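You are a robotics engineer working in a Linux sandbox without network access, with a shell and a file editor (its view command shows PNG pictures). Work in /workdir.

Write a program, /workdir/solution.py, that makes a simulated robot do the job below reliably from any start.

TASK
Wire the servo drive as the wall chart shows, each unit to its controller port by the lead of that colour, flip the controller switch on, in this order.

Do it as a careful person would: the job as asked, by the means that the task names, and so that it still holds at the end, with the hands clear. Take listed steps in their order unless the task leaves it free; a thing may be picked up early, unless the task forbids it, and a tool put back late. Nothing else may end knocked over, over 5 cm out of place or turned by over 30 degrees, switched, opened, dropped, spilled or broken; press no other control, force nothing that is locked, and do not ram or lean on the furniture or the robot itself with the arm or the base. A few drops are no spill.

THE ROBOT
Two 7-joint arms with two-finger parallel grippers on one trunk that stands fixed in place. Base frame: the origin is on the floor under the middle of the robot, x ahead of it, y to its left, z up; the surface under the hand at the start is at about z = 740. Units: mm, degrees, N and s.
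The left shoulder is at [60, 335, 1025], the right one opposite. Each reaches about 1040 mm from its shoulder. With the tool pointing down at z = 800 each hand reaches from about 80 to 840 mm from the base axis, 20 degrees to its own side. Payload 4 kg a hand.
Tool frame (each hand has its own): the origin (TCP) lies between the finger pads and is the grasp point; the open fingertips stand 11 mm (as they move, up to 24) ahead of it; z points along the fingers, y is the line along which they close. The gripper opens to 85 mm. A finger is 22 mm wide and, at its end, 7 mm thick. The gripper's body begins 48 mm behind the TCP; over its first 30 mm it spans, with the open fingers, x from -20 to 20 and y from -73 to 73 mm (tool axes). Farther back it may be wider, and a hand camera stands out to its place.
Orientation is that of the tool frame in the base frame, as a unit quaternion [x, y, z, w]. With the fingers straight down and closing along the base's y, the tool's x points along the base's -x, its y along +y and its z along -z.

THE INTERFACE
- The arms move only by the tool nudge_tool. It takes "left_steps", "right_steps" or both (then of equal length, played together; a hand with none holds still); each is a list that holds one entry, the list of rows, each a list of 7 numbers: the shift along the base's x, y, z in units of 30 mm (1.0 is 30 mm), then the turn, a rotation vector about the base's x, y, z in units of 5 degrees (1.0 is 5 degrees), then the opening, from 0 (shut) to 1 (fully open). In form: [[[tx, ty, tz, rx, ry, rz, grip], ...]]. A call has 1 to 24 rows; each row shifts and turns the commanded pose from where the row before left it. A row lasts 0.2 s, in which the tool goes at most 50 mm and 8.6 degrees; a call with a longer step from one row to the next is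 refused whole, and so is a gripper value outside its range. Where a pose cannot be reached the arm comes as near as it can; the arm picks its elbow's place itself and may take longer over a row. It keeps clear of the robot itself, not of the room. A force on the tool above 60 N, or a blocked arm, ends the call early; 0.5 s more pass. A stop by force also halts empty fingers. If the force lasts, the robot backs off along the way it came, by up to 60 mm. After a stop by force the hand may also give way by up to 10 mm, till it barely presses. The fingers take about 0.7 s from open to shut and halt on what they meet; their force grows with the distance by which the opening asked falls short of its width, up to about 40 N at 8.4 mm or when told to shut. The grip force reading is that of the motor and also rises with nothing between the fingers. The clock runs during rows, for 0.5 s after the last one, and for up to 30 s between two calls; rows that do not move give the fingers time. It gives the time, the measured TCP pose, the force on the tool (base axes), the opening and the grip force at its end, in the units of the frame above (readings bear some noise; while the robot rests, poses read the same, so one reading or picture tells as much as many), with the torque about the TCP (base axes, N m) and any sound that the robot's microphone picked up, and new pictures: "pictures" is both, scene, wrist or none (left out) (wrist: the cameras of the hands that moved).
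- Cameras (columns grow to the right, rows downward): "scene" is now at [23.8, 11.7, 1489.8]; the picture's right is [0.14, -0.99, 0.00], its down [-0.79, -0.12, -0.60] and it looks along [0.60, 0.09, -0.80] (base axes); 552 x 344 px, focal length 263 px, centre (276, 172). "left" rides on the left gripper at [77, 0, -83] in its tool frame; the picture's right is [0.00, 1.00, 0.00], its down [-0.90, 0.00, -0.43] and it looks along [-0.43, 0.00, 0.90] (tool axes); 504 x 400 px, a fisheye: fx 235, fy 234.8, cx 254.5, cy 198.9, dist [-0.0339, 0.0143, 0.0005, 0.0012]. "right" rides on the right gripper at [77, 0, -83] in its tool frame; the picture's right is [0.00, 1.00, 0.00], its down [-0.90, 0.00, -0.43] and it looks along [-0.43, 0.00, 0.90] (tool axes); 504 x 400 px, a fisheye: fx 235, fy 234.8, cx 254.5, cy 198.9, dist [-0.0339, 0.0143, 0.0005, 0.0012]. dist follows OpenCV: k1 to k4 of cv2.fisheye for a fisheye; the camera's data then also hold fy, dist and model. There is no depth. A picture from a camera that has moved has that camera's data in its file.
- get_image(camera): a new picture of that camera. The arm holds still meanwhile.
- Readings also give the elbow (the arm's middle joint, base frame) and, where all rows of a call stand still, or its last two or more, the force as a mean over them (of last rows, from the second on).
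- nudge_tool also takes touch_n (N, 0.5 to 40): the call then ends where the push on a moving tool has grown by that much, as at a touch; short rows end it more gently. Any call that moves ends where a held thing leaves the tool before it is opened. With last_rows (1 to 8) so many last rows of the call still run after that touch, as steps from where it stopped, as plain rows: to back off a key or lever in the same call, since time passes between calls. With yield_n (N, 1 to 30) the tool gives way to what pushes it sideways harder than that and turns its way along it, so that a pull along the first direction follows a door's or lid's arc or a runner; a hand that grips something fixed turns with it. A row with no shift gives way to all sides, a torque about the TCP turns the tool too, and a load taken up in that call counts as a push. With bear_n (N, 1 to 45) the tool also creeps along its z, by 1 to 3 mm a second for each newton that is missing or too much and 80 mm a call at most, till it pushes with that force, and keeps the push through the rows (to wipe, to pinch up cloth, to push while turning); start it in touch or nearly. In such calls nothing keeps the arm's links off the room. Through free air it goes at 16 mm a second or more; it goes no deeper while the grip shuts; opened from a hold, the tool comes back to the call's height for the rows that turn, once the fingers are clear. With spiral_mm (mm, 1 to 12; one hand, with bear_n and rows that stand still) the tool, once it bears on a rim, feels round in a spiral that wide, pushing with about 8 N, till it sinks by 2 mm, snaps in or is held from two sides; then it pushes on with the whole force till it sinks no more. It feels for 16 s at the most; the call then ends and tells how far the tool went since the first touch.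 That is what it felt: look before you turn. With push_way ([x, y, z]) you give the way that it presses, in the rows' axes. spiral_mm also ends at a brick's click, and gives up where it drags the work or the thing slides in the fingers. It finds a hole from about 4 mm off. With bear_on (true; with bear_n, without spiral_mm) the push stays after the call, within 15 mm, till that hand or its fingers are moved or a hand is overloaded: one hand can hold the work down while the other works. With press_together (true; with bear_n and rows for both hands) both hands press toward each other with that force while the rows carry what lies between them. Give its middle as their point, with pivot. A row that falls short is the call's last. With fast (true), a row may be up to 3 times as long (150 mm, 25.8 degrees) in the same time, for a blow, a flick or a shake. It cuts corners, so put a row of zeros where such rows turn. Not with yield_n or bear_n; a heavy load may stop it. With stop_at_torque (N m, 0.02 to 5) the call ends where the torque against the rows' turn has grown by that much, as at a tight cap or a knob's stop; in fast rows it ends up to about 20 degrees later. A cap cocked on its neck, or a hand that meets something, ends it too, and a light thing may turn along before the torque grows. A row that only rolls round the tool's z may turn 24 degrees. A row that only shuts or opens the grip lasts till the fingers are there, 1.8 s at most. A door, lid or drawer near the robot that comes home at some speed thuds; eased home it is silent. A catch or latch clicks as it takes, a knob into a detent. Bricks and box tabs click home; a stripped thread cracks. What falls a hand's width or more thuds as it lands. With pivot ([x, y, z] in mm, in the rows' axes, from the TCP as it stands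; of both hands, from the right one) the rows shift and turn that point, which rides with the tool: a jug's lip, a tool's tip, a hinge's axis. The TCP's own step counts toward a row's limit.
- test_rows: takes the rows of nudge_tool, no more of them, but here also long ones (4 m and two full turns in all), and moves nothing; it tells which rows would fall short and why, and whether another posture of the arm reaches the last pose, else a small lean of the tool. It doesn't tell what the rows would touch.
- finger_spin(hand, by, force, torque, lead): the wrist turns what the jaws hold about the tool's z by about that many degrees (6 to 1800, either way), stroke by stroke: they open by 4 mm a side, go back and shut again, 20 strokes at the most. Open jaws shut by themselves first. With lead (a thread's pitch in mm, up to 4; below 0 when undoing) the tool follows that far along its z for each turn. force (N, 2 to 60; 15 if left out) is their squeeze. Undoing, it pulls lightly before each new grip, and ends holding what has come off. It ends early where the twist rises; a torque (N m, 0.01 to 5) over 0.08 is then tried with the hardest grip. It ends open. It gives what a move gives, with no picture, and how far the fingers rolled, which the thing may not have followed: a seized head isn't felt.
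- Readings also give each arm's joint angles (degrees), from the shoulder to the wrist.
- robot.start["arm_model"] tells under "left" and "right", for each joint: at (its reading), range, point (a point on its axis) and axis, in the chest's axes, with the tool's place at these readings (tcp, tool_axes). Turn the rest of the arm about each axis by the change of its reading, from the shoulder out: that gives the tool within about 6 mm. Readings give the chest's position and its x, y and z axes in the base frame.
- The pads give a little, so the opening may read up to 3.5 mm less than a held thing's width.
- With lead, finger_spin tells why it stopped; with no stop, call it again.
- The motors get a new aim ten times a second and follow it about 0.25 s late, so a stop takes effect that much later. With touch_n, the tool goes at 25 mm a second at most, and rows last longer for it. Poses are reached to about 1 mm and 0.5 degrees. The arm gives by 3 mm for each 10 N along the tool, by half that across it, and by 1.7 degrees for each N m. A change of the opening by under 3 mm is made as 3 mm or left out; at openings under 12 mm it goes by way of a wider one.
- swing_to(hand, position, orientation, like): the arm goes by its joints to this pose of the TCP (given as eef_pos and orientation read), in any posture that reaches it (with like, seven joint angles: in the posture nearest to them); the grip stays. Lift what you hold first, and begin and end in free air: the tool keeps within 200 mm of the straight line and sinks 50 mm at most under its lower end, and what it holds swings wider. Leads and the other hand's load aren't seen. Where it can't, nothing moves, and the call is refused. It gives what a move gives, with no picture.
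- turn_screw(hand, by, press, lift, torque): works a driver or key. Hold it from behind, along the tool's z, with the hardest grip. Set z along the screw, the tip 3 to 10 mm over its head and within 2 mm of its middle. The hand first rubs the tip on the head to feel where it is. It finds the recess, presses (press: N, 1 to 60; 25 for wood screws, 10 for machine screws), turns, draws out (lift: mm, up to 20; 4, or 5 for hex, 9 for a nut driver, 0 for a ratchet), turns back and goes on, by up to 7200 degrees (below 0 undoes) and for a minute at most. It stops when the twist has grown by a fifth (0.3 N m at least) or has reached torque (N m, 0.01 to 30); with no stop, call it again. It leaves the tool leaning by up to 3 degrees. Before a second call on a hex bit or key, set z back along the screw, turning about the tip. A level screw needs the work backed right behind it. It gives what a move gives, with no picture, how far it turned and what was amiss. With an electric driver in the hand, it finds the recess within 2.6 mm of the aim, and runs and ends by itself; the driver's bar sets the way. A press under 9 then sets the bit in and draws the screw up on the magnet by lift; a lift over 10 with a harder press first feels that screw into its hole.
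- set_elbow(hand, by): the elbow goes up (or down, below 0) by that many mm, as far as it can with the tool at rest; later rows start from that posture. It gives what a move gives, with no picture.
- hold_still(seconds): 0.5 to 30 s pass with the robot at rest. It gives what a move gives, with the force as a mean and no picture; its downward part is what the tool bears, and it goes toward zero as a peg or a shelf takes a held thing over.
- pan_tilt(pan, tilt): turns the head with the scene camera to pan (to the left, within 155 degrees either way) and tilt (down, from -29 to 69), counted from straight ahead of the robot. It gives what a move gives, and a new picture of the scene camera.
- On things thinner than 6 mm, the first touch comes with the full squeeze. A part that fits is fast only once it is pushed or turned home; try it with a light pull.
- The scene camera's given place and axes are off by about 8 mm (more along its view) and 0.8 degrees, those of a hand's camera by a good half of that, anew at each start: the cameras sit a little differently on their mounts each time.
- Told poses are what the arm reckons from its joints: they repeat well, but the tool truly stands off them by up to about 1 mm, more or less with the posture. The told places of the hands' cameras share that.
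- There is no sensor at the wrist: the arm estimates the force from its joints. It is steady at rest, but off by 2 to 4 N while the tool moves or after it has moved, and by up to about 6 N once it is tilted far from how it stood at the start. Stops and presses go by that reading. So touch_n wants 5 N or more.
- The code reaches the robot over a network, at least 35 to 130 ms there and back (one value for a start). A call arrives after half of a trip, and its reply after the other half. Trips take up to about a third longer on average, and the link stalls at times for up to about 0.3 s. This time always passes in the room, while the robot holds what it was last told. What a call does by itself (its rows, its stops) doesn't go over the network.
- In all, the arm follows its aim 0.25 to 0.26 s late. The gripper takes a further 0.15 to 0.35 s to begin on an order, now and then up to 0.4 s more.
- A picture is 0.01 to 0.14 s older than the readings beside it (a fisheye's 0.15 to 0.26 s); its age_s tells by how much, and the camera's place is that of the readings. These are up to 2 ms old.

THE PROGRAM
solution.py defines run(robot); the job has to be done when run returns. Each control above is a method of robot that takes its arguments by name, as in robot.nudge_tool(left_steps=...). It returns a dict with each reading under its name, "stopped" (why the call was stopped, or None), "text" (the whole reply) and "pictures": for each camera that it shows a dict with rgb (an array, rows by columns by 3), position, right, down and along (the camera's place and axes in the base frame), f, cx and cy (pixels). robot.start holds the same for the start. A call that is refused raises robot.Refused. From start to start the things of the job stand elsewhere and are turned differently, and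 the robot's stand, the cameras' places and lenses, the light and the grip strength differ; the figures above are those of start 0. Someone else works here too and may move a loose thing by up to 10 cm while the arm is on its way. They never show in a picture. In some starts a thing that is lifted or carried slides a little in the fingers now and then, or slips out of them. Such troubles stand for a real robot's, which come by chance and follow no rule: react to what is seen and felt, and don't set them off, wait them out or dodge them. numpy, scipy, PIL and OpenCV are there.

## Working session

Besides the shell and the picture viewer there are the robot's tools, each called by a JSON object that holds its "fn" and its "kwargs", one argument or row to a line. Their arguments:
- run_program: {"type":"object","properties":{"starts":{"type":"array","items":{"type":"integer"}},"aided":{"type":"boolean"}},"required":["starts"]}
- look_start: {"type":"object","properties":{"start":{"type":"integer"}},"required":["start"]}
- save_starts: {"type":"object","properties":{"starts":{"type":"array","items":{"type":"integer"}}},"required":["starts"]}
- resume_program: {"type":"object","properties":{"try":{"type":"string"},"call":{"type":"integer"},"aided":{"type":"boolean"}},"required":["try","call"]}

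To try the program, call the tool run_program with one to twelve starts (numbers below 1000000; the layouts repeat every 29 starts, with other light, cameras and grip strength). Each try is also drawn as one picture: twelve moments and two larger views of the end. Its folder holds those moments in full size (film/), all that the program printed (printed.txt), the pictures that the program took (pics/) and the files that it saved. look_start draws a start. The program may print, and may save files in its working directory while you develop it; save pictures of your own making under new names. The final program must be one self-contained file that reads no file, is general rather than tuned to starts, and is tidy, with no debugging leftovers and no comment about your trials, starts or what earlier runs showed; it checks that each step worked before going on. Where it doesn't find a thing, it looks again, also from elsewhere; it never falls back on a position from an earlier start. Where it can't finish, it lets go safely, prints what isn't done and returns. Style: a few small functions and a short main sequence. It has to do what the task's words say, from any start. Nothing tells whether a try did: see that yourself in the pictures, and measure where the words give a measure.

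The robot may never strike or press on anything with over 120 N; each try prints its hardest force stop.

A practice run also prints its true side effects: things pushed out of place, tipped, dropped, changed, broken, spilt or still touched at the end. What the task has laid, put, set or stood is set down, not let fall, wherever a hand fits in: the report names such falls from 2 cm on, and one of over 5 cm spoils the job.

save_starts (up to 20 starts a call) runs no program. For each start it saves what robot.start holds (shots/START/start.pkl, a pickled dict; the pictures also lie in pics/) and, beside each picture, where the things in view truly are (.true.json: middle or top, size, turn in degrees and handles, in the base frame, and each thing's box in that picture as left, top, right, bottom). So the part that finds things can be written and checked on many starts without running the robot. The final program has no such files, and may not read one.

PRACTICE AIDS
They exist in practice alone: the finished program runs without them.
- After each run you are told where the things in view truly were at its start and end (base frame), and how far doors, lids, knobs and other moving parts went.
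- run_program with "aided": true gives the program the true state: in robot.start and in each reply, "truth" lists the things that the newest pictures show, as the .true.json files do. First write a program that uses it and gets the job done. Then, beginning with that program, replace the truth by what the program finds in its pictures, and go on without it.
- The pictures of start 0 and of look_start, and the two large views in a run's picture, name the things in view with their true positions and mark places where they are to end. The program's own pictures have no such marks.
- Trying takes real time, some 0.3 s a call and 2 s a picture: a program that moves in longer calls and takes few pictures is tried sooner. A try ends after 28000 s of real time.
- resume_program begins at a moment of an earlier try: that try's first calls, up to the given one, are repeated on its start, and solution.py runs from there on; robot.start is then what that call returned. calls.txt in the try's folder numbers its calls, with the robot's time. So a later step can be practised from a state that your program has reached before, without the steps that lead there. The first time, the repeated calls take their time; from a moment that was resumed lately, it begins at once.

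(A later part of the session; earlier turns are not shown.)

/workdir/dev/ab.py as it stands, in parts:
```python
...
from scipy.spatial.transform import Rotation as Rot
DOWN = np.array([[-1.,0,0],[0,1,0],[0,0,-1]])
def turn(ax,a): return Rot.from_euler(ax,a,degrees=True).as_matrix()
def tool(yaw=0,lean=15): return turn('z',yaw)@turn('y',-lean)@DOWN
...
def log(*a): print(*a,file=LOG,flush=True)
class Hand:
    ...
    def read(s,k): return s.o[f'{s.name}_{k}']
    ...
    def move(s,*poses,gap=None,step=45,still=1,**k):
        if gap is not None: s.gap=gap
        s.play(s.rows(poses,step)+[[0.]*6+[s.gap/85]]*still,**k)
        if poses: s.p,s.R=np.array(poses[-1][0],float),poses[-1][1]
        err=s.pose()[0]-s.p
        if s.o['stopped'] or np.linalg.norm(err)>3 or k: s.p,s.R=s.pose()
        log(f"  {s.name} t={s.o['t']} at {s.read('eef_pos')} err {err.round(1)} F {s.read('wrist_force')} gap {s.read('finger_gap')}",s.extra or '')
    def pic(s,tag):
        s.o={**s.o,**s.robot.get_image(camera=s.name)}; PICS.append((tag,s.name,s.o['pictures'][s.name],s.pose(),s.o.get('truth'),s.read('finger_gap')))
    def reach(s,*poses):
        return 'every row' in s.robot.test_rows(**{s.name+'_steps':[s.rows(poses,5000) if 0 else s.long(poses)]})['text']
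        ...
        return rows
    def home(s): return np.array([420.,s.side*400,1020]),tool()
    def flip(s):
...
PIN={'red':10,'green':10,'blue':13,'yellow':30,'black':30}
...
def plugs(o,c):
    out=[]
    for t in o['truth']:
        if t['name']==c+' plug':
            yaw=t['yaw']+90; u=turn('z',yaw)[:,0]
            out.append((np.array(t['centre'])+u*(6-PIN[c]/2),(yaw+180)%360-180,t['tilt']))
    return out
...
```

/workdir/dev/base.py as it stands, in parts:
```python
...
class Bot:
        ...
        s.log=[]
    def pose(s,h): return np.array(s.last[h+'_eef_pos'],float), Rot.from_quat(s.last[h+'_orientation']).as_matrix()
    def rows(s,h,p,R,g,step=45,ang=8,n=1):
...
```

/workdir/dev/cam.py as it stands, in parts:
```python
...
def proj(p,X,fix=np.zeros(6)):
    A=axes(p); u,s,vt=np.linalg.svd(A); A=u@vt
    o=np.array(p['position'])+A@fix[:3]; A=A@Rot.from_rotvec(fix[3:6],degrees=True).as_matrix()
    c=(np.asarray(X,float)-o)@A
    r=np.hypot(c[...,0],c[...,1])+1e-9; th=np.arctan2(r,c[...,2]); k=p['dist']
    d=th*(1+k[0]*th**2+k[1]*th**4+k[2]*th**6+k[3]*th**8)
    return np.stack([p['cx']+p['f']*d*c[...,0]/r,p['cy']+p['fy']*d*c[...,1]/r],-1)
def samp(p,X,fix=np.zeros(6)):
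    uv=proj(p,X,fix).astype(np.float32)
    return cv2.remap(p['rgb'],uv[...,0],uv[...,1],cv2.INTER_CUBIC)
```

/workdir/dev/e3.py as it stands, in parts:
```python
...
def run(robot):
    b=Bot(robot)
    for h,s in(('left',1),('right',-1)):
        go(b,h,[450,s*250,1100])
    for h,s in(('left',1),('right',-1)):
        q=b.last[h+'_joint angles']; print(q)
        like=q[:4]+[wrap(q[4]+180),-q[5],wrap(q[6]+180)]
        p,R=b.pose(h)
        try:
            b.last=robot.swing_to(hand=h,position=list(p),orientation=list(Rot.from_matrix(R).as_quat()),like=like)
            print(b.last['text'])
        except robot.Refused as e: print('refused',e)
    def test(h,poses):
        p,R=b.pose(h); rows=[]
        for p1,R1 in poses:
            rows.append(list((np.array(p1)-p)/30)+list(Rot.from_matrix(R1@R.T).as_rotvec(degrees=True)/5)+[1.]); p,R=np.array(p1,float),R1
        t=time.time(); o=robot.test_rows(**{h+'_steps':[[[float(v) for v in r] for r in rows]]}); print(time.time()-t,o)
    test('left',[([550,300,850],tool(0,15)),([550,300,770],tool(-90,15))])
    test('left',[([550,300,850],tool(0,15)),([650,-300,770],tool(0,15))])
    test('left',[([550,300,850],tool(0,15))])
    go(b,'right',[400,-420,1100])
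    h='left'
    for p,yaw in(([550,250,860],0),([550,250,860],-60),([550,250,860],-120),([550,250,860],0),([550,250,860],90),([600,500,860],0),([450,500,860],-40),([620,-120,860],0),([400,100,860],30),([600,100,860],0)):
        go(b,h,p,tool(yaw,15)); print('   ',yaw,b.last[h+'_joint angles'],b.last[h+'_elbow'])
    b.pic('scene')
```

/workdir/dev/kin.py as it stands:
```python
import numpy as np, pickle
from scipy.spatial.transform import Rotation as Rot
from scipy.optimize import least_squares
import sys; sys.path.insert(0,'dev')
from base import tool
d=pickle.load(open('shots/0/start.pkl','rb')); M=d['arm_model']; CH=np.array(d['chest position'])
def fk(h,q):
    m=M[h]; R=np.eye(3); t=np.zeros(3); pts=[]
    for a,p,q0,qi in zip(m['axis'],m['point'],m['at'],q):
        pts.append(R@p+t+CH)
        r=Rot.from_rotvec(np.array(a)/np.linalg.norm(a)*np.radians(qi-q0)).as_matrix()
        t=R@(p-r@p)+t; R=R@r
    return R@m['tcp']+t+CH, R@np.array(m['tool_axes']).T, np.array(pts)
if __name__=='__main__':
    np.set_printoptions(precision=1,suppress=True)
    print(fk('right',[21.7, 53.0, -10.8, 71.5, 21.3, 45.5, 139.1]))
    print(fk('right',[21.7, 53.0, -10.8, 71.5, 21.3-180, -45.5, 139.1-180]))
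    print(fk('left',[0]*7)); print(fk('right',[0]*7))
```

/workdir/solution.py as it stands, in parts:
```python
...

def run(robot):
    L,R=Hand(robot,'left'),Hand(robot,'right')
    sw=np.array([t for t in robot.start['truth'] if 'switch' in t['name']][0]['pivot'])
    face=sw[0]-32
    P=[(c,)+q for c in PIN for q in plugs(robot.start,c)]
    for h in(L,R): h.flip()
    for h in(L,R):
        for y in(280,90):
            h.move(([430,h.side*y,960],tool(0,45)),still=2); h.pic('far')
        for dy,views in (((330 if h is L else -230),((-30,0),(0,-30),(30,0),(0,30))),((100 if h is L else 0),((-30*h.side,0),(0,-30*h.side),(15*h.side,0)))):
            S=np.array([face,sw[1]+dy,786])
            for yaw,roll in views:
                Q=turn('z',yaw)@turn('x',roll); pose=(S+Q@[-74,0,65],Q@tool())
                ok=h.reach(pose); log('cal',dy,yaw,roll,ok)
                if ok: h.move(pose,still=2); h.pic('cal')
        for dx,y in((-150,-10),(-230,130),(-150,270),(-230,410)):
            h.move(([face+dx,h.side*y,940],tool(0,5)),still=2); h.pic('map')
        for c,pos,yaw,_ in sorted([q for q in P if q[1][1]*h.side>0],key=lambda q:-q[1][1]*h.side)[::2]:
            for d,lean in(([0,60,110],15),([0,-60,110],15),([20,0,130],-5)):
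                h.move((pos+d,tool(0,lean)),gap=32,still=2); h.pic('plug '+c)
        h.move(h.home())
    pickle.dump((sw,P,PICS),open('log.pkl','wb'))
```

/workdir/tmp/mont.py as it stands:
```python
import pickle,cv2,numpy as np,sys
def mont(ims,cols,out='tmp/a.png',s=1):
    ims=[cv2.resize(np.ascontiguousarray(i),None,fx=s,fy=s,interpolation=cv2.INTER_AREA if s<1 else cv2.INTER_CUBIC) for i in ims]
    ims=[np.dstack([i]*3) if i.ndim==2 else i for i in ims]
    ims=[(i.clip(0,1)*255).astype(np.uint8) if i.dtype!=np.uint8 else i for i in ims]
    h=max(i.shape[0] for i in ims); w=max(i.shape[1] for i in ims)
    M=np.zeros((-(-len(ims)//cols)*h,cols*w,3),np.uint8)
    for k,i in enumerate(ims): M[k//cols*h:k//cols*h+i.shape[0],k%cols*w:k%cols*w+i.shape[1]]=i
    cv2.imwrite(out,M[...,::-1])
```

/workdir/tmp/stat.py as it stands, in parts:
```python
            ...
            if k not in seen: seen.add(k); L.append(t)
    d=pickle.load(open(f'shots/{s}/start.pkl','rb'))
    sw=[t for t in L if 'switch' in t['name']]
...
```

View /workdir/tmp/a.png

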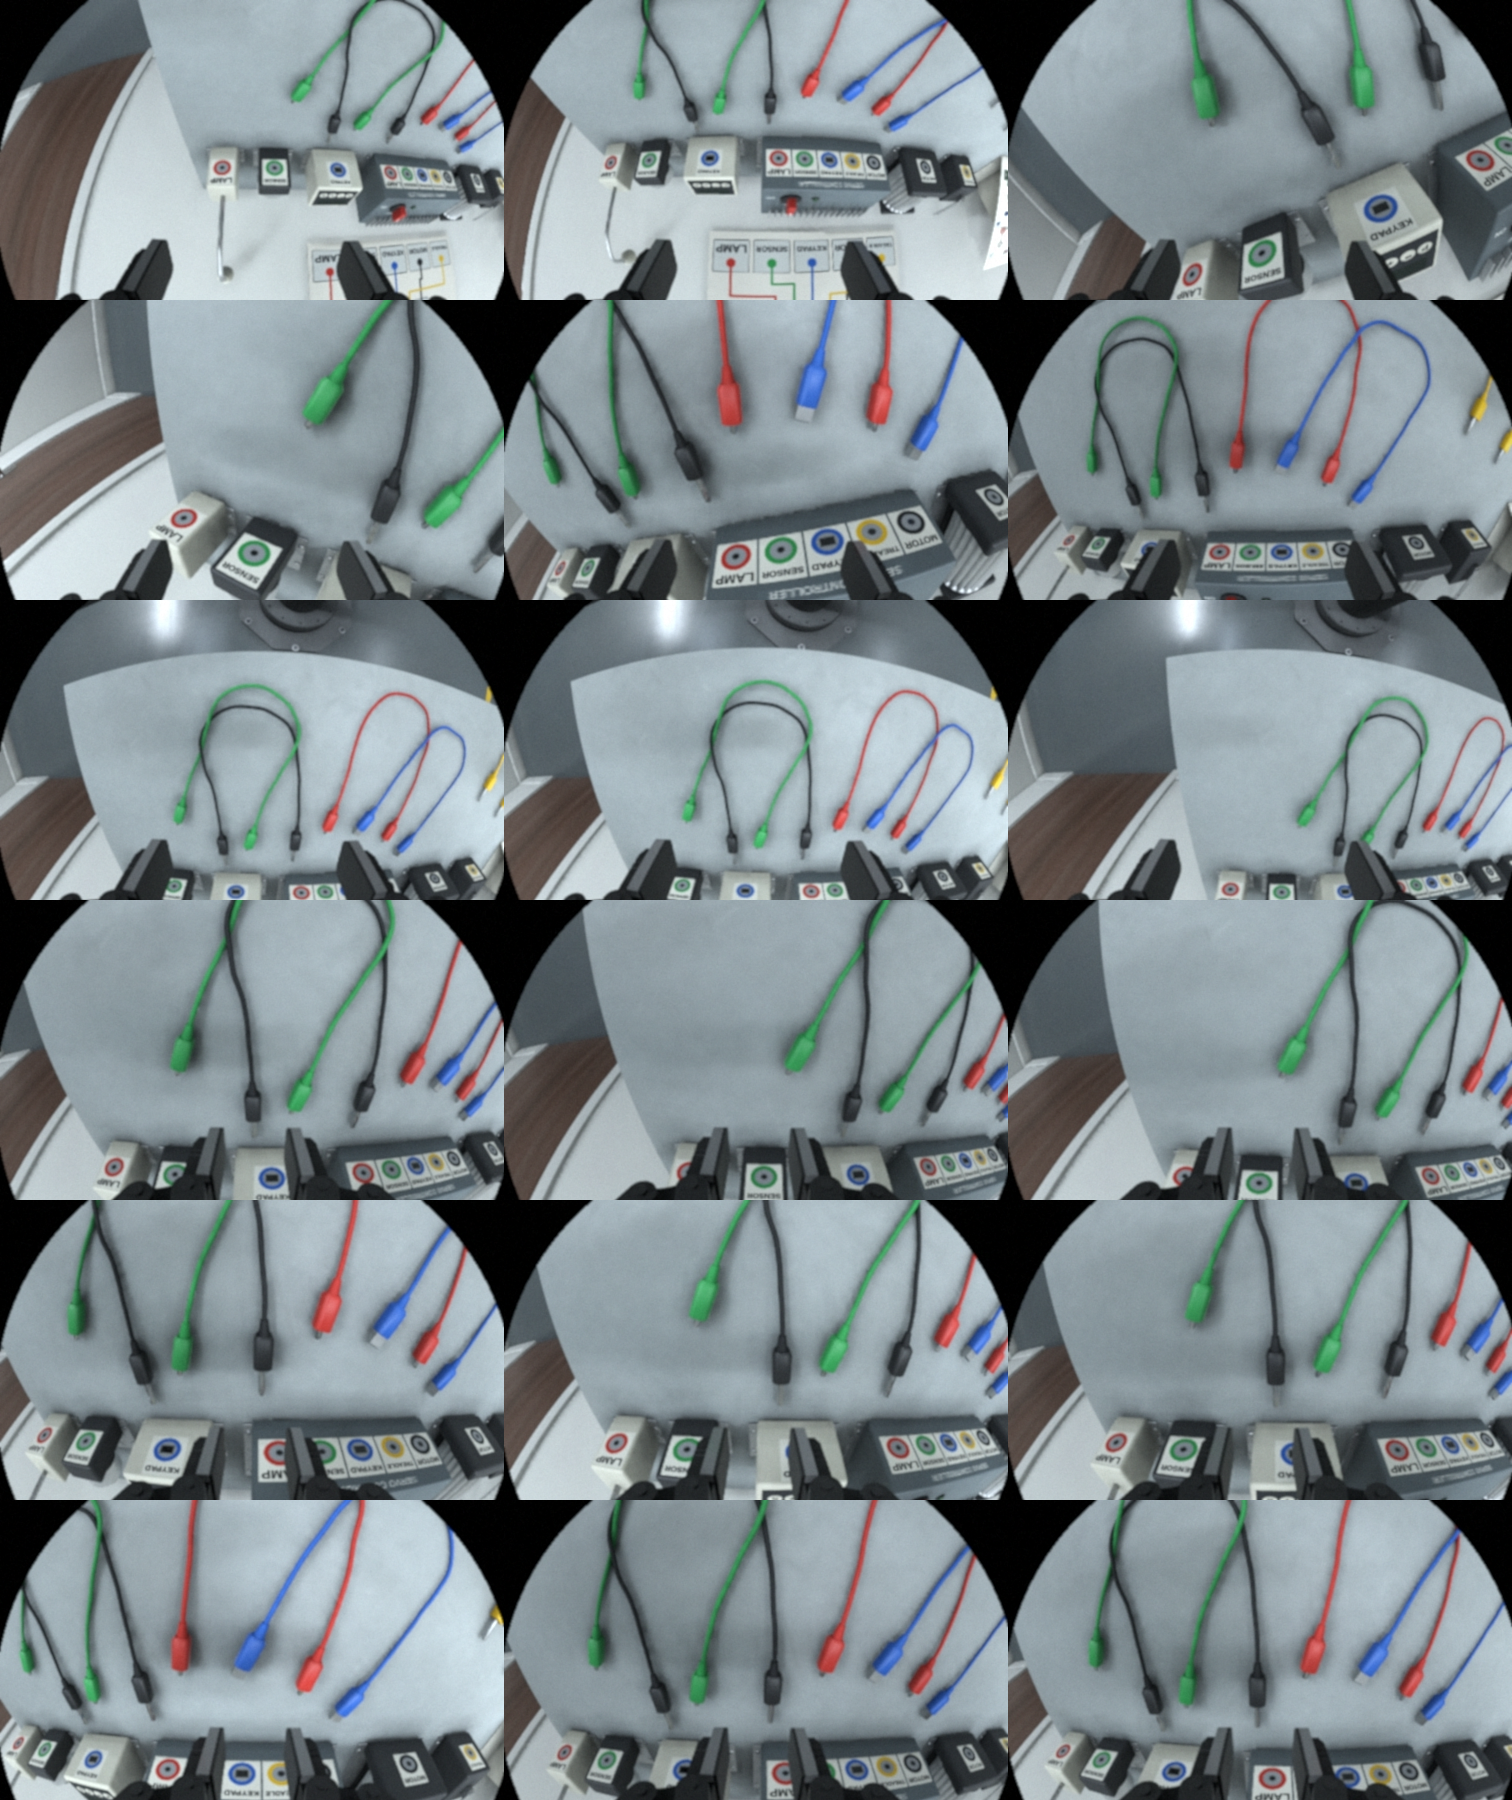

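```bash
cd /workdir; python3 - <<'E'
import pickle,numpy as np
np.set_printoptions(precision=2,suppress=True,linewidth=200)
d=pickle.load(open('shots/0/start.pkl','rb'))
for h in('left','right'):
    m=d['arm_model'][h]; print(h,m['range'],m['at'])
import sys; sys.path.insert(0,'dev')
from kin import *
for h in ('left','right'): 
    print(fk(h,[0]*7)); print(fk(h,[-88.2, 7.8, -80.0, 112.3, -173.2, -51.6, 5.7]))
E
grep -h '^[0-9.]* \[' runs/009_*/log.txt runs/007*/log.txt; sed -n 1,60p runs/009_start35/log.txt | grep -v '^cal' | cut -c1-70 | head -0; head -c 1500 runs/009_start35/calls.txt
```

```text
left [[-175.0, 175.0], [-126.0, 126.0], [-175.0, 175.0], [2.0, 145.0], [-175.0, 175.0], [-117.0, 117.0], [-175.0, 175.0]] [-1.86, 19.78, -41.11, 80.6, 12.94, 84.39, 141.17]
right [[-175.0, 175.0], [-126.0, 126.0], [-175.0, 175.0], [2.0, 145.0], [-175.0, 175.0], [-117.0, 117.0], [-175.0, 175.0]] [31.37, 6.55, -3.55, 73.67, 0.37, 99.79, 145.16]
(array([  60.06,  328.41, 2069.41]), array([[-1.,  0., -0.],
       [-0., -1.,  0.],
       [-0.,  0.,  1.]]), array([[  60.  ,  329.8 ,  896.3 ],
       [  59.98,  335.2 , 1024.7 ],
       [  60.01,  341.59, 1235.13],
       [  59.95,  335.19, 1445.5 ],
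       [  59.96,  328.81, 1654.01],
       [  59.99,  328.63, 1759.91],
       [  59.99,  328.43, 1927.31]]))
(array([ 419.4 ,  400.22, 1019.34]), array([[-0.97, -0.  ,  0.26],
       [-0.  ,  1.  ,  0.  ],
       [-0.26,  0.  , -0.97]]), array([[  60.  ,  329.8 ,  896.3 ],
       [  54.6 ,  329.95, 1024.7 ],
       [  49.11,  358.73, 1233.18],
       [  50.86,  380.97, 1442.46],
       [ 242.36,  391.2 , 1360.36],
       [ 339.16,  399.75, 1318.26],
       [ 382.51,  400.08, 1156.57]]))
(array([  60.07, -328.86, 2069.41]), array([[-1., -0., -0.],
       [ 0., -1., -0.],
       [-0., -0.,  1.]]), array([[  60.  , -330.2 ,  896.3 ],
       [  60.  , -335.59, 1024.7 ],
       [  60.02, -341.91, 1235.08],
       [  59.96, -335.53, 1445.5 ],
       [  59.96, -329.2 , 1653.95],
       [  59.98, -329.  , 1759.91],
       [  60.04, -328.84, 1927.41]]))
(array([ 419.56, -400.59, 1019.37]), array([[-0.97,  0.  ,  0.26],
       [ 0.  ,  1.  , -0.  ],
       [-0.26, -0.  , -0.97]]), array([[  60.  , -330.2 ,  896.3 ],
       [  54.62, -330.37, 1024.7 ],
       [  49.19, -359.12, 1233.13],
       [  50.95, -381.4 , 1442.46],
       [ 242.39, -391.66, 1360.39],
       [ 339.24, -400.22, 1318.27],
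       [ 382.71, -400.51, 1156.51]]))
15.8 [-87.9, 7.4, -79.4, 112.2, -173.8, -51.7, 6.6]
30.3 [-87.1, 7.9, -79.3, 111.9, -172.9, -52.1, 5.5]
15.6 [-87.9, 7.8, -79.7, 112.2, -173.4, -51.7, 6.2]
28.0 [-86.9, 7.6, -78.9, 112.0, -173.2, -51.9, 5.5]
15.7 [-88.3, 8.0, -80.6, 112.2, -172.5, -51.8, 5.0]
36.6 [-88.0, 9.0, -80.7, 111.9, -171.8, -52.2, 4.5]
19.9 [-88.3, 7.9, -80.4, 112.3, -172.8, -51.6, 5.4]
41.1 [-88.9, 7.9, -80.6, 112.3, -173.4, -51.5, 6.0]
13.9 [-87.1, 7.6, -79.0, 112.0, -173.2, -51.8, 5.6]
28.2 [-87.0, 7.9, -79.2, 111.9, -172.6, -52.0, 5.1]
21.1 [-87.1, 7.8, -79.2, 112.1, -172.9, -51.8, 5.5]
38.2 [-88.2, 7.3, -79.9, 112.3, -173.5, -51.6, 5.8]
15.8 [-87.9, 7.7, -79.6, 112.1, -173.5, -51.7, 5.9]
36.0 [-88.8, 8.2, -80.9, 112.3, -172.8, -51.5, 5.5]
14.0 [-88.0, 7.8, -80.0, 112.2, -172.9, -51.6, 5.7]
26.9 [-88.3, 7.9, -80.1, 112.3, -173.3, -51.5, 6.1]
16.0 [-87.3, 7.7, -79.2, 112.1, -173.2, -51.7, 5.9]
33.6 [-89.3, 8.2, -81.8, 112.4, -172.2, -51.4, 4.8]
15.9 [-87.4, 8.2, -79.7, 112.0, -172.5, -51.9, 5.1]
34.0 [-89.1, 7.6, -80.7, 112.3, -173.5, -51.5, 6.1]
1 2.5 s nudge_tool
2 15.7 s swing_to
3 21.9 s nudge_tool
4 36.6 s swing_to
5 40.1 s nudge_tool
6 40.2 s get_image
7 43.5 s nudge_tool
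8 43.6 s get_image
9 43.6 s test_rows
10 43.7 s test_rows
11 48.0 s nudge_tool
12 48.1 s get_image
13 48.2 s test_rows
14 50.4 s nudge_tool
15 50.4 s get_image
16 50.5 s test_rows
17 52.7 s nudge_tool
18 52.8 s get_image
19 52.9 s test_rows
20 55.0 s nudge_tool
21 55.1 s get_image
22 55.2 s test_rows
23 57.4 s nudge_tool
24 57.4 s get_image
25 57.5 s test_rows
26 59.4 s nudge_tool
27 59.5 s get_image
28 61.3 s nudge_tool
29 61.4 s get_image
30 63.1 s nudge_tool
31 63.3 s get_image
32 65.1 s nudge_tool
33 65.2 s get_image
34 66.7 s nudge_tool
35 66.8 s get_image
36 68.4 s nudge_tool
37 68.5 s get_image
38 70.0 s nudge_tool
39 70.1 s get_image
40 72.3 s nudge_tool
41 72.3 s get_image
42 73.9 s nudge_tool
43 74.0 s get_image
44 75.5 s nudge_tool
45 75.6 s get_image
46 77.2 s nudge_tool
47 77.3 s get_image
48 79.0 s nudge_tool
49 79.1 s get_image
50 80.7 s nudge_tool
51 80.7 s get_image
52 83.5 s nudge_tool
53 87.0 s nudge_tool
54 87.1 s get_image
55 90.4 s nudge_tool
56 90.5 s get_image
57 90.5 s test_rows
58 93.0 s nudge_tool
59 93.0 s get_image
60 93.1 s test_rows
61 95.3 s nudge_tool
62 95.3 s get_image
63 95.4 s test_rows
64 95.6 s test_rows
65 95.7 s test_rows
66 95.7 s test_rows
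67 95.8 s test_rows
68 97.8 s nudge_tool
69 97.8 s get_image
70 99.0 s nudge_tool
71 99.1 s get_image
72 101.0 s nudge_tool
73 101.1 s get_image
74 101.9 s nudge_too
```

```bash
cd /workdir; python3 - <<'E'
import sys; sys.path.insert(0,'tmp'); sys.path.insert(0,'dev')
from mont import *; from cam import *
from scipy.optimize import least_squares
sw,P,L=pickle.load(open('runs/009_start35/log.pkl','rb'))
R=[l[2] for l in L if l[1]=='right']
for n,a,b in(('base',(222,197),(108,195)),('head',(227,273),(124,257)),('elbow',(221,262),(104,248))):
    s=least_squares(lambda X:np.r_[proj(R[0],X)-a,proj(R[1],X)-b],[650,-350,850]); print(n,(s.x-[sw[0]-32,sw[1],0]).round(),s.fun.round(1))
# plan view at several heights, and side view
L8=pickle.load(open('runs/008_start14/log.pkl','rb'))
x,z=np.meshgrid(np.arange(380,800,.5),np.arange(1100,730,-.5))
mont([samp(L8[k][2],np.stack([x,0*x-143,z],-1)) for k in (0,9)],2)
E
```

```text
base [  14. -311.  833.] [ 0.2  2.7 -0.4 -3.1]
head [ 101. -309.  937.] [ 0.   0.2 -0.  -0.2]
elbow [  29. -310.  930.] [ 0.   0.7 -0.  -0.8]
```

View /workdir/tmp/a.png

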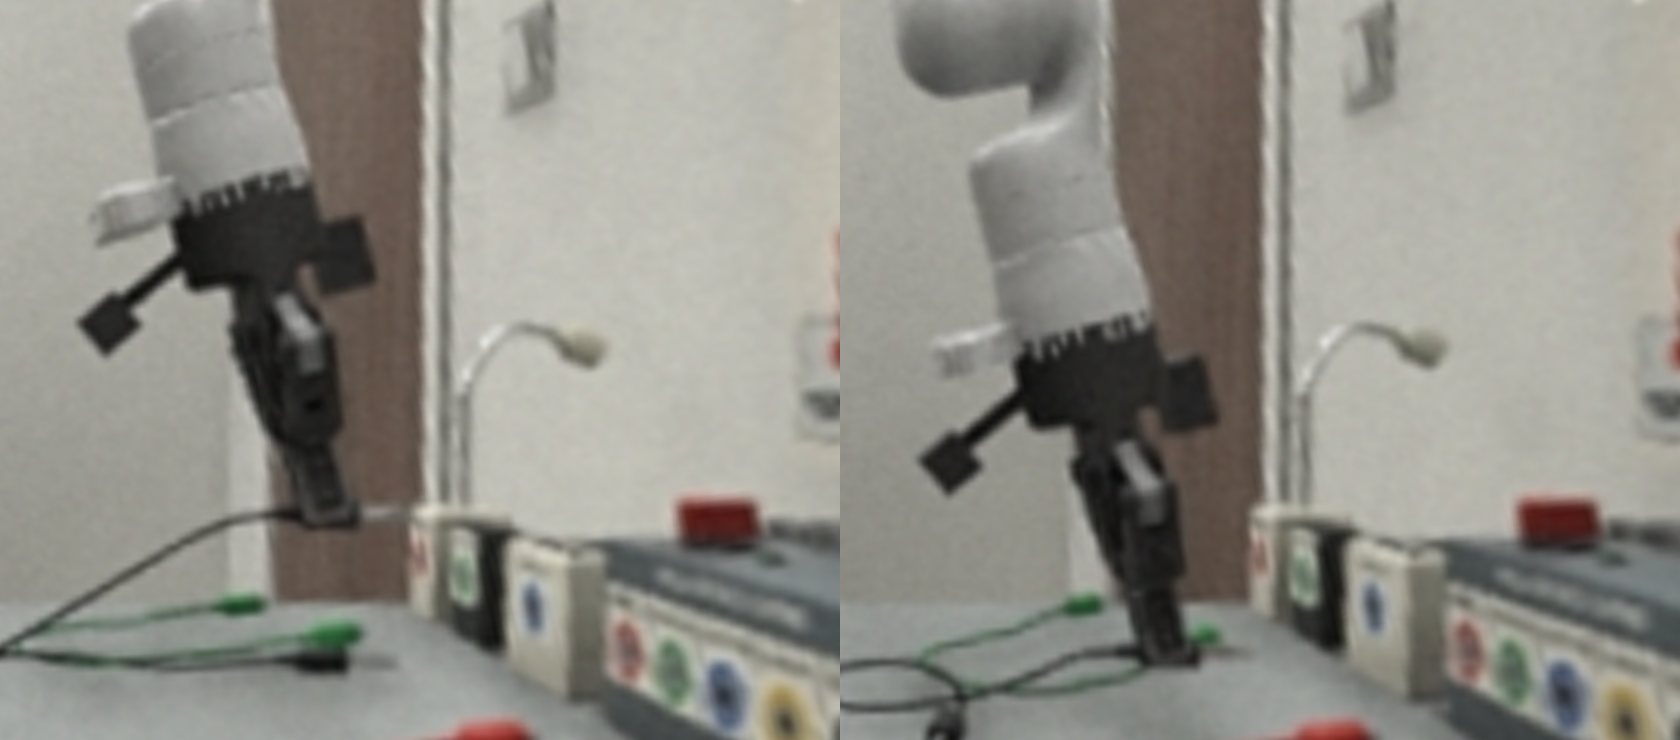

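```bash
cd /workdir; python3 - <<'E'
import pickle,numpy as np
np.set_printoptions(precision=0,suppress=True,linewidth=200)
for h in('left','right'):
    J=np.array([pickle.load(open(f'shots/{s}/start.pkl','rb'))[h+'_joint angles'] for s in range(29)])
    P=np.array([pickle.load(open(f'shots/{s}/start.pkl','rb'))[h+'_eef_pos'] for s in range(29)])
    Q=np.array([pickle.load(open(f'shots/{s}/start.pkl','rb'))[h+'_orientation'] for s in range(29)])
    print(h,J.min(0),J.max(0),P.min(0),P.max(0),Q.min(0)*100,Q.max(0)*100, np.sort(J[:,6]))
base=open('dev/ab.py').read().replace("DOWN = np.array([[-1.,0,0],[0,1,0],[0,0,-1]])","DOWN = np.diag([1.,-1,-1])").replace('lean=15','lean=35')
base=base[:base.index('    def home(s)')]+'''    def home(s): return np.array([470.,s.side*420,960]),tool(0,10)
    def flip(s):
        p,R=s.home()
        s.move((s.p*[1,0,1]+[0,s.side*250,0],turn('z',90*np.sign(s.read('joint angles')[6]))@s.R),(p,R))
        log(s.o['t'],s.read('joint angles'))
'''+base[base.index('PIN={'):]
open('dev/ab.py','w').write(base)
open('solution.py','w').write(base+'''
def run(robot):
    L,R=Hand(robot,'left'),Hand(robot,'right')
    sw=np.array([t for t in robot.start['truth'] if 'switch' in t['name']][0]['pivot'])
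    face=sw[0]-32
    P=[(c,)+q for c in PIN for q in plugs(robot.start,c)]
    for h in(L,R): h.flip()
    for h in(L,R):
        for p,yaw,lean in(([440,h.side*90,870],h.side*15,50),([440,-h.side*0,870],-h.side*10,50)):
            h.move((p,tool(yaw,lean)),gap=32,still=2); h.pic('far'); log(h.read('joint angles'))
        for dy,views in (((280 if h is L else -210),((-25,0),(0,-30),(25,0),(0,30))),((100 if h is L else 0),((0,-25),(0,25)))):
            S=np.array([face,sw[1]+dy,786])
            for yaw,roll in views:
                Q=turn('z',yaw)@turn('x',roll); pose=(S+Q@[-105,0,50],Q@tool(0,35))
                ok=h.reach(pose); log('cal',dy,yaw,roll,ok)
                if ok: h.move(pose,still=2); h.pic('cal'); log(h.read('joint angles'))
        for dx,y in((-150,-10),(-230,130),(-150,270),(-230,410)):
            h.move(([face+dx,h.side*y,950],tool(0,0)),still=2); h.pic('map'); log(h.read('joint angles'))
        for c,pos,yaw,_ in sorted([q for q in P if q[1][1]*h.side>0],key=lambda q:-q[1][1]*h.side)[::2]:
            for d,lean in(([-55,55,100],10),([-55,-55,100],10),([-90,0,90],20)):
                h.move((pos+d,tool(0,lean)),gap=32,still=2); h.pic('plug '+c)
        h.move(h.home()); log(h.read('joint angles'))
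    if sw[0]==715:
      for h in (L,):
        for lean in(35,20,5):
            for yaw in(0,60,-60,120,-120):
                log('lean',lean,'yaw',yaw,[''.join('#' if h.reach(([x,y,860],tool(yaw/2,lean)),([x,y,770],tool(yaw,lean))) else '.' for y in(480,330,100,-100,-200,-280)) for x in(350,450,550,660)])
    pickle.dump((sw,P,PICS),open('log.pkl','wb'))
''')
E
```

```text
left [-30. -30. -75.  69.   0.  84. 130.] [132.  23.  75.  87.  30. 107. 169.] [ 323.  108. 1083.] [ 446.  269. 1212.] [ -0. 100.  -0.  -0.] [  0. 100.   0.   0.] [130. 136. 141. 142. 142. 143. 144. 144. 144. 144. 145. 146. 146. 146. 147. 148. 148. 148. 148. 150. 152. 156. 157. 159. 160. 164. 167. 168. 169.]
right [-49. -34. -91.  71.   0.  84. 136.] [120.  30.  81.  88.  34. 104. 150.] [ 338. -333. 1083.] [ 454.  -73. 1207.] [ -0. 100.  -0.  -0.] [  0. 100.   0.   0.] [136. 137. 139. 140. 142. 142. 142. 143. 144. 144. 144. 144. 144. 144. 145. 145. 146. 146. 146. 146. 146. 147. 147. 148. 148. 149. 150. 150. 150.]
```

{"fn": "run_program", "kwargs": {
  "starts": [52,42,54,47],
  "aided": true
}}

```text
start 52: the program ran to its end; ended at 103 s after 444 calls; force stops 0; side effects: none; picture: runs/010_start52/film.png
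truly, at the start (base frame, mm): black lead middle [434.0, -20.0, 744.0]; black plug middle [571.0, 21.0, 748.0], turned -95.0 degrees; black plug middle [560.0, -88.0, 748.0], turned -96.0 degrees; yellow lead middle [385.0, 433.0, 743.0]; yellow plug middle [511.0, 502.0, 748.0], turned -84.0 degrees; yellow plug middle [523.0, 393.0, 748.0], turned -84.0 degrees; blue lead middle [501.0, 201.0, 743.0]; blue plug middle [570.0, 318.0, 747.0], turned -54.0 degrees; blue plug middle [634.0, 229.0, 747.0], turned -54.0 degrees; green lead middle [358.0, -109.0, 742.0]; green plug middle [470.0, -36.0, 747.0], turned -84.0 degrees; green plug middle [487.0, -146.0, 747.0], turned -80.0 degrees; red lead middle [482.0, -3.0, 743.0]; red plug middle [581.0, 74.0, 747.0], turned -84.0 degrees; red plug middle [622.0, -37.0, 747.0], turned -82.0 degrees; controller switch middle [715.0, 60.0, 848.0], turned to 0.0 degrees (shut 0.0, open 90.0)
truly, at the end (base frame, mm): black lead middle [434.0, -20.0, 744.0]; black plug middle [571.0, 21.0, 748.0], turned -95.0 degrees; black plug middle [560.0, -88.0, 748.0], turned -96.0 degrees; yellow lead middle [385.0, 433.0, 743.0]; yellow plug middle [511.0, 502.0, 748.0], turned -84.0 degrees; yellow plug middle [523.0, 393.0, 748.0], turned -84.0 degrees; blue lead middle [501.0, 201.0, 743.0]; blue plug middle [570.0, 318.0, 747.0], turned -54.0 degrees; blue plug middle [634.0, 229.0, 747.0], turned -54.0 degrees; green lead middle [358.0, -109.0, 742.0]; green plug middle [470.0, -36.0, 747.0], turned -84.0 degrees; green plug middle [487.0, -146.0, 747.0], turned -80.0 degrees; red lead middle [482.0, -3.0, 743.0]; red plug middle [581.0, 74.0, 747.0], turned -84.0 degrees; red plug middle [622.0, -37.0, 747.0], turned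 -82.0 degrees; controller switch middle [715.0, 60.0, 848.0], turned to 0.0 degrees (shut 0.0, open 90.0)
truly, parts that move: controller switch turns from 0 (shut) to 90 (open) degrees: 0 at the start, 0 to 0 on the way, 0 at the end

start 42: the program ran to its end; ended at 75 s after 84 calls; force stops 0; side effects: none; picture: runs/010_start42/film.png
truly, at the start (base frame, mm): black lead middle [439.0, -193.0, 743.0]; black plug middle [573.0, -146.0, 748.0], turned -92.0 degrees; black plug middle [570.0, -256.0, 748.0], turned -100.0 degrees; yellow lead middle [387.0, 306.0, 743.0]; yellow plug middle [526.0, 344.0, 748.0], turned -97.0 degrees; yellow plug middle [512.0, 235.0, 748.0], turned -97.0 degrees; blue lead middle [401.0, 173.0, 743.0]; blue plug middle [535.0, 187.0, 747.0], turned -107.0 degrees; blue plug middle [503.0, 82.0, 747.0], turned -106.0 degrees; green lead middle [447.0, -202.0, 744.0]; green plug middle [589.0, -183.0, 747.0], turned -97.0 degrees; green plug middle [539.0, -288.0, 747.0], turned -106.0 degrees; red lead middle [448.0, 67.0, 744.0]; red plug middle [574.0, 111.0, 747.0], turned -95.0 degrees; red plug middle [565.0, 2.0, 747.0], turned -95.0 degrees; controller switch middle [665.0, -90.0, 848.0], turned to 0.0 degrees (shut 0.0, open 90.0)
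truly, at the end (base frame, mm): black lead middle [439.0, -193.0, 743.0]; black plug middle [573.0, -146.0, 748.0], turned -92.0 degrees; black plug middle [570.0, -256.0, 748.0], turned -100.0 degrees; yellow lead middle [387.0, 306.0, 743.0]; yellow plug middle [526.0, 344.0, 748.0], turned -97.0 degrees; yellow plug middle [512.0, 235.0, 748.0], turned -97.0 degrees; blue lead middle [401.0, 173.0, 743.0]; blue plug middle [535.0, 187.0, 747.0], turned -107.0 degrees; blue plug middle [503.0, 82.0, 747.0], turned -106.0 degrees; green lead middle [447.0, -202.0, 744.0]; green plug middle [589.0, -183.0, 747.0], turned -97.0 degrees; green plug middle [539.0, -288.0, 747.0], turned -106.0 degrees; red lead middle [448.0, 67.0, 744.0]; red plug middle [574.0, 111.0, 747.0], turned -95.0 degrees; red plug middle [565.0, 2.0, 747.0], turned -95.0 degrees; controller switch middle [665.0, -90.0, 848.0], turned to 0.0 degrees (shut 0.0, open 90.0)
truly, parts that move: controller switch turns from 0 (shut) to 90 (open) degrees: 0 at the start, 0 to 0 on the way, 0 at the end

start 54: the program ran to its end; ended at 69 s after 84 calls; force stops 0; side effects: none; picture: runs/010_start54/film.png
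truly, at the start (base frame, mm): black lead middle [383.0, -230.0, 744.0]; black plug middle [520.0, -195.0, 748.0], turned -95.0 degrees; black plug middle [509.0, -308.0, 748.0], turned -101.0 degrees; yellow lead middle [367.0, 97.0, 743.0]; yellow plug middle [461.0, 183.0, 748.0], turned -80.0 degrees; yellow plug middle [528.0, 77.0, 748.0], turned -79.0 degrees; blue lead middle [383.0, 91.0, 744.0]; blue plug middle [515.0, 129.0, 747.0], turned -97.0 degrees; blue plug middle [496.0, 20.0, 747.0], turned -98.0 degrees; green lead middle [281.0, -314.0, 743.0]; green plug middle [415.0, -326.0, 747.0], turned -117.0 degrees; green plug middle [361.0, -421.0, 747.0], turned -123.0 degrees; red lead middle [384.0, -224.0, 745.0]; red plug middle [493.0, -143.0, 747.0], turned -84.0 degrees; red plug middle [513.0, -256.0, 747.0], turned -76.0 degrees; controller switch middle [615.0, -140.0, 848.0], turned to 0.0 degrees (shut 0.0, open 90.0)
truly, at the end (base frame, mm): black lead middle [383.0, -230.0, 744.0]; black plug middle [520.0, -195.0, 748.0], turned -95.0 degrees; black plug middle [509.0, -308.0, 748.0], turned -101.0 degrees; yellow lead middle [367.0, 97.0, 743.0]; yellow plug middle [461.0, 183.0, 748.0], turned -80.0 degrees; yellow plug middle [528.0, 77.0, 748.0], turned -79.0 degrees; blue lead middle [383.0, 91.0, 744.0]; blue plug middle [515.0, 129.0, 747.0], turned -97.0 degrees; blue plug middle [496.0, 20.0, 747.0], turned -98.0 degrees; green lead middle [281.0, -314.0, 743.0]; green plug middle [415.0, -326.0, 747.0], turned -117.0 degrees; green plug middle [361.0, -421.0, 747.0], turned -123.0 degrees; red lead middle [384.0, -224.0, 745.0]; red plug middle [493.0, -143.0, 747.0], turned -84.0 degrees; red plug middle [513.0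, -256.0, 747.0], turned -76.0 degrees; controller switch middle [615.0, -140.0, 848.0], turned to 0.0 degrees (shut 0.0, open 90.0)
truly, parts that move: controller switch turns from 0 (shut) to 90 (open) degrees: 0 at the start, 0 to 0 on the way, 0 at the end

start 47: the program ran to its end; ended at 74 s after 90 calls; force stops 0; side effects: none; picture: runs/010_start47/film.png
truly, at the start (base frame, mm): black lead middle [358.0, -104.0, 744.0]; black plug middle [493.0, -49.0, 748.0], turned -88.0 degrees; black plug middle [487.0, -156.0, 748.0], turned -86.0 degrees; yellow lead middle [356.0, 343.0, 743.0]; yellow plug middle [443.0, 442.0, 748.0], turned -54.0 degrees; yellow plug middle [507.0, 353.0, 748.0], turned -54.0 degrees; blue lead middle [320.0, 231.0, 743.0]; blue plug middle [438.0, 298.0, 747.0], turned -84.0 degrees; blue plug middle [449.0, 188.0, 747.0], turned -84.0 degrees; green lead middle [344.0, -286.0, 743.0]; green plug middle [463.0, -225.0, 747.0], turned -87.0 degrees; green plug middle [468.0, -335.0, 747.0], turned -87.0 degrees; red lead middle [366.0, -91.0, 744.0]; red plug middle [466.0, 1.0, 747.0], turned -71.0 degrees; red plug middle [499.0, -105.0, 747.0], turned -76.0 degrees; controller switch middle [615.0, 10.0, 848.0], turned to 0.0 degrees (shut 0.0, open 90.0)
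truly, at the end (base frame, mm): black lead middle [358.0, -104.0, 744.0]; black plug middle [493.0, -49.0, 748.0], turned -88.0 degrees; black plug middle [487.0, -156.0, 748.0], turned -86.0 degrees; yellow lead middle [356.0, 343.0, 743.0]; yellow plug middle [443.0, 442.0, 748.0], turned -54.0 degrees; yellow plug middle [507.0, 353.0, 748.0], turned -54.0 degrees; blue lead middle [320.0, 231.0, 743.0]; blue plug middle [438.0, 298.0, 747.0], turned -84.0 degrees; blue plug middle [449.0, 188.0, 747.0], turned -84.0 degrees; green lead middle [344.0, -286.0, 743.0]; green plug middle [463.0, -225.0, 747.0], turned -87.0 degrees; green plug middle [468.0, -335.0, 747.0], turned -87.0 degrees; red lead middle [366.0, -91.0, 744.0]; red plug middle [466.0, 1.0, 747.0], turned -71.0 degrees; red plug middle [499.0, -105.0, 747.0], turned -76.0 degrees; controller switch middle [615.0, 10.0, 848.0], turned to 0.0 degrees (shut 0.0, open 90.0)
truly, parts that move: controller switch turns from 0 (shut) to 90 (open) degrees: 0 at the start, 0 to 0 on the way, 0 at the end
```

```bash
cd /workdir; grep -h '^cal.*False' runs/010_*/log.txt | sort | uniq -c; grep -h -i 'stop\|short' runs/010_*/log.txt | sed 's/F .*row/ row/' | cut -c1-170| head; grep '^lean' runs/010_start52/log.txt; grep -h '^[0-9.]* *\[' runs/010_start52/log.txt | head -14;  python3 - <<'E'
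import sys; sys.path.insert(0,'tmp')
from mont import *
sw,P,L=pickle.load(open('runs/010_start54/log.pkl','rb'))
mont([l[2]['rgb'][:300] for l in L if l[1]=='right'][:15],3,s=.9)
E
```

```text
      4 cal -210 -25 0 False
      4 cal -210 0 -30 False
      4 cal -210 0 30 False
      4 cal -210 25 0 False
      4 cal 0 0 -25 False
      4 cal 0 0 25 False
  right t=64.2 at [337.7, -222.5, 1165.1] err [-102.3 -132.5  295.1]  row 2: joint 6, 7 at its end (1 is at the shoulder); short by 25.0 mm and 8.0 degrees)']
  right t=65.1 at [341.3, -211.9, 1150.3] err [ -98.7 -211.9  280.3]  row 1: joint 6, 7 at its end (1 is at the shoulder); short by 8.0 mm and 3.0 degrees)']
  right t=66.4 at [342.4, -208.9, 1146.8] err [-140.6 -218.9  196.8]  row 1: joint 6, 7 at its end (1 is at the shoulder); short by 21.0 mm and 7.0 degrees)']
  right t=67.2 at [342.1, -207.1, 1143.9] err [-60.9 -77.1 193.9]  row 1: joint 6, 7 at its end (1 is at the shoulder); short by 14.0 mm and 7.0 degrees)']
  right t=68.1 at [342.3, -207.2, 1143.3] err [-140.7   62.8  193.3]  row 1: joint 6, 7 at its end (1 is at the shoulder); short by 18.0 mm and 7.0 degrees)']
  right t=68.9 at [342.4, -208.5, 1140.9] err [-60.6 201.5 190.9]  row 1: joint 6, 7 at its end (1 is at the shoulder); short by 21.0 mm and 7.0 degrees)']
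  right t=69.8 at [342.2, -208.3, 1137.8] err [-142.8   25.   290.8]  row 1: joint 6, 7 at its end (1 is at the shoulder); short by 22.0 mm and 7.0 degrees)']
  right t=70.7 at [343.4, -208.9, 1133.7] err [-141.6  134.4  286.7]  row 1: joint 6, 7 at its end (1 is at the shoulder); short by 25.0 mm and 7.0 degrees)']
  right t=71.7 at [343.3, -209.0, 1129.4] err [-106.7   79.3  292.4]  row 1: joint 6, 7 at its end (1 is at the shoulder); short by 23.0 mm and 7.0 degrees)']
  right t=72.5 at [345.1, -207.9, 1126.0] err [-189.9  -79.8  279. ]  row 1: joint 6, 7 at its end (1 is at the shoulder); short by 25.0 mm and 7.0 degrees)']
lean 35 yaw 0 ['..####', '#.####', '####..', '####..']
lean 35 yaw 60 ['..###.', '####..', '###...', '###...']
lean 35 yaw -60 ['#..###', '######', '#####.', '#####.']
lean 35 yaw 120 ['.###..', '###...', '###...', '##....']
lean 35 yaw -120 ['######', '######', '#####.', '.###..']
lean 20 yaw 0 ['#.####', '####..', '####..', '####..']
lean 20 yaw 60 ['#####.', '###...', '###...', '###...']
lean 20 yaw -60 ['######', '####..', '####..', '#####.']
lean 20 yaw 120 ['###.#.', '###...', '###...', '###...']
lean 20 yaw -120 ['#####.', '#####.', '#####.', '####..']
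lean 5 yaw 0 ['####..', '####..', '####..', '####..']
lean 5 yaw 60 ['####..', '###...', '####..', '###...']
lean 5 yaw -60 ['####..', '####..', '####..', '####..']
lean 5 yaw 120 ['####..', '###...', '####..', '###...']
lean 5 yaw -120 ['####..', '####..', '####..', '####..']
6.4 [10.6, 14.8, 31.3, 109.2, -14.3, 49.4, 27.6]
10.2 [-22.8, 52.0, -113.9, 75.6, 54.6, 117.4, 175.5]
[49.3, 37.0, -19.1, 127.2, 89.3, 60.0, -158.1]
[47.6, 36.7, -21.1, 129.3, 111.1, 53.7, -154.6]
[-46.2, 42.3, -38.2, 116.0, 176.5, -2.9, -130.1]
[-60.7, 55.5, -53.1, 119.1, 160.3, 1.6, -138.2]
[-0.2, 37.4, -23.0, 118.0, 95.8, 35.2, -127.2]
[9.9, 41.6, -17.4, 121.4, 103.0, 48.7, -105.8]
[-29.2, 51.3, -53.1, 125.2, 143.2, 27.7, -145.5]
[28.3, 45.3, -19.1, 105.1, 80.7, 53.5, -97.5]
[15.8, 48.3, -45.4, 62.7, 32.5, 80.6, -55.8]
[-6.7, 32.1, -51.6, 94.9, 27.0, 66.2, -51.9]
[-23.4, 36.7, -50.9, 87.5, 29.5, 69.9, -32.3]
[-50.8, 28.5, -56.1, 101.9, 26.1, 63.7, -14.2]
```

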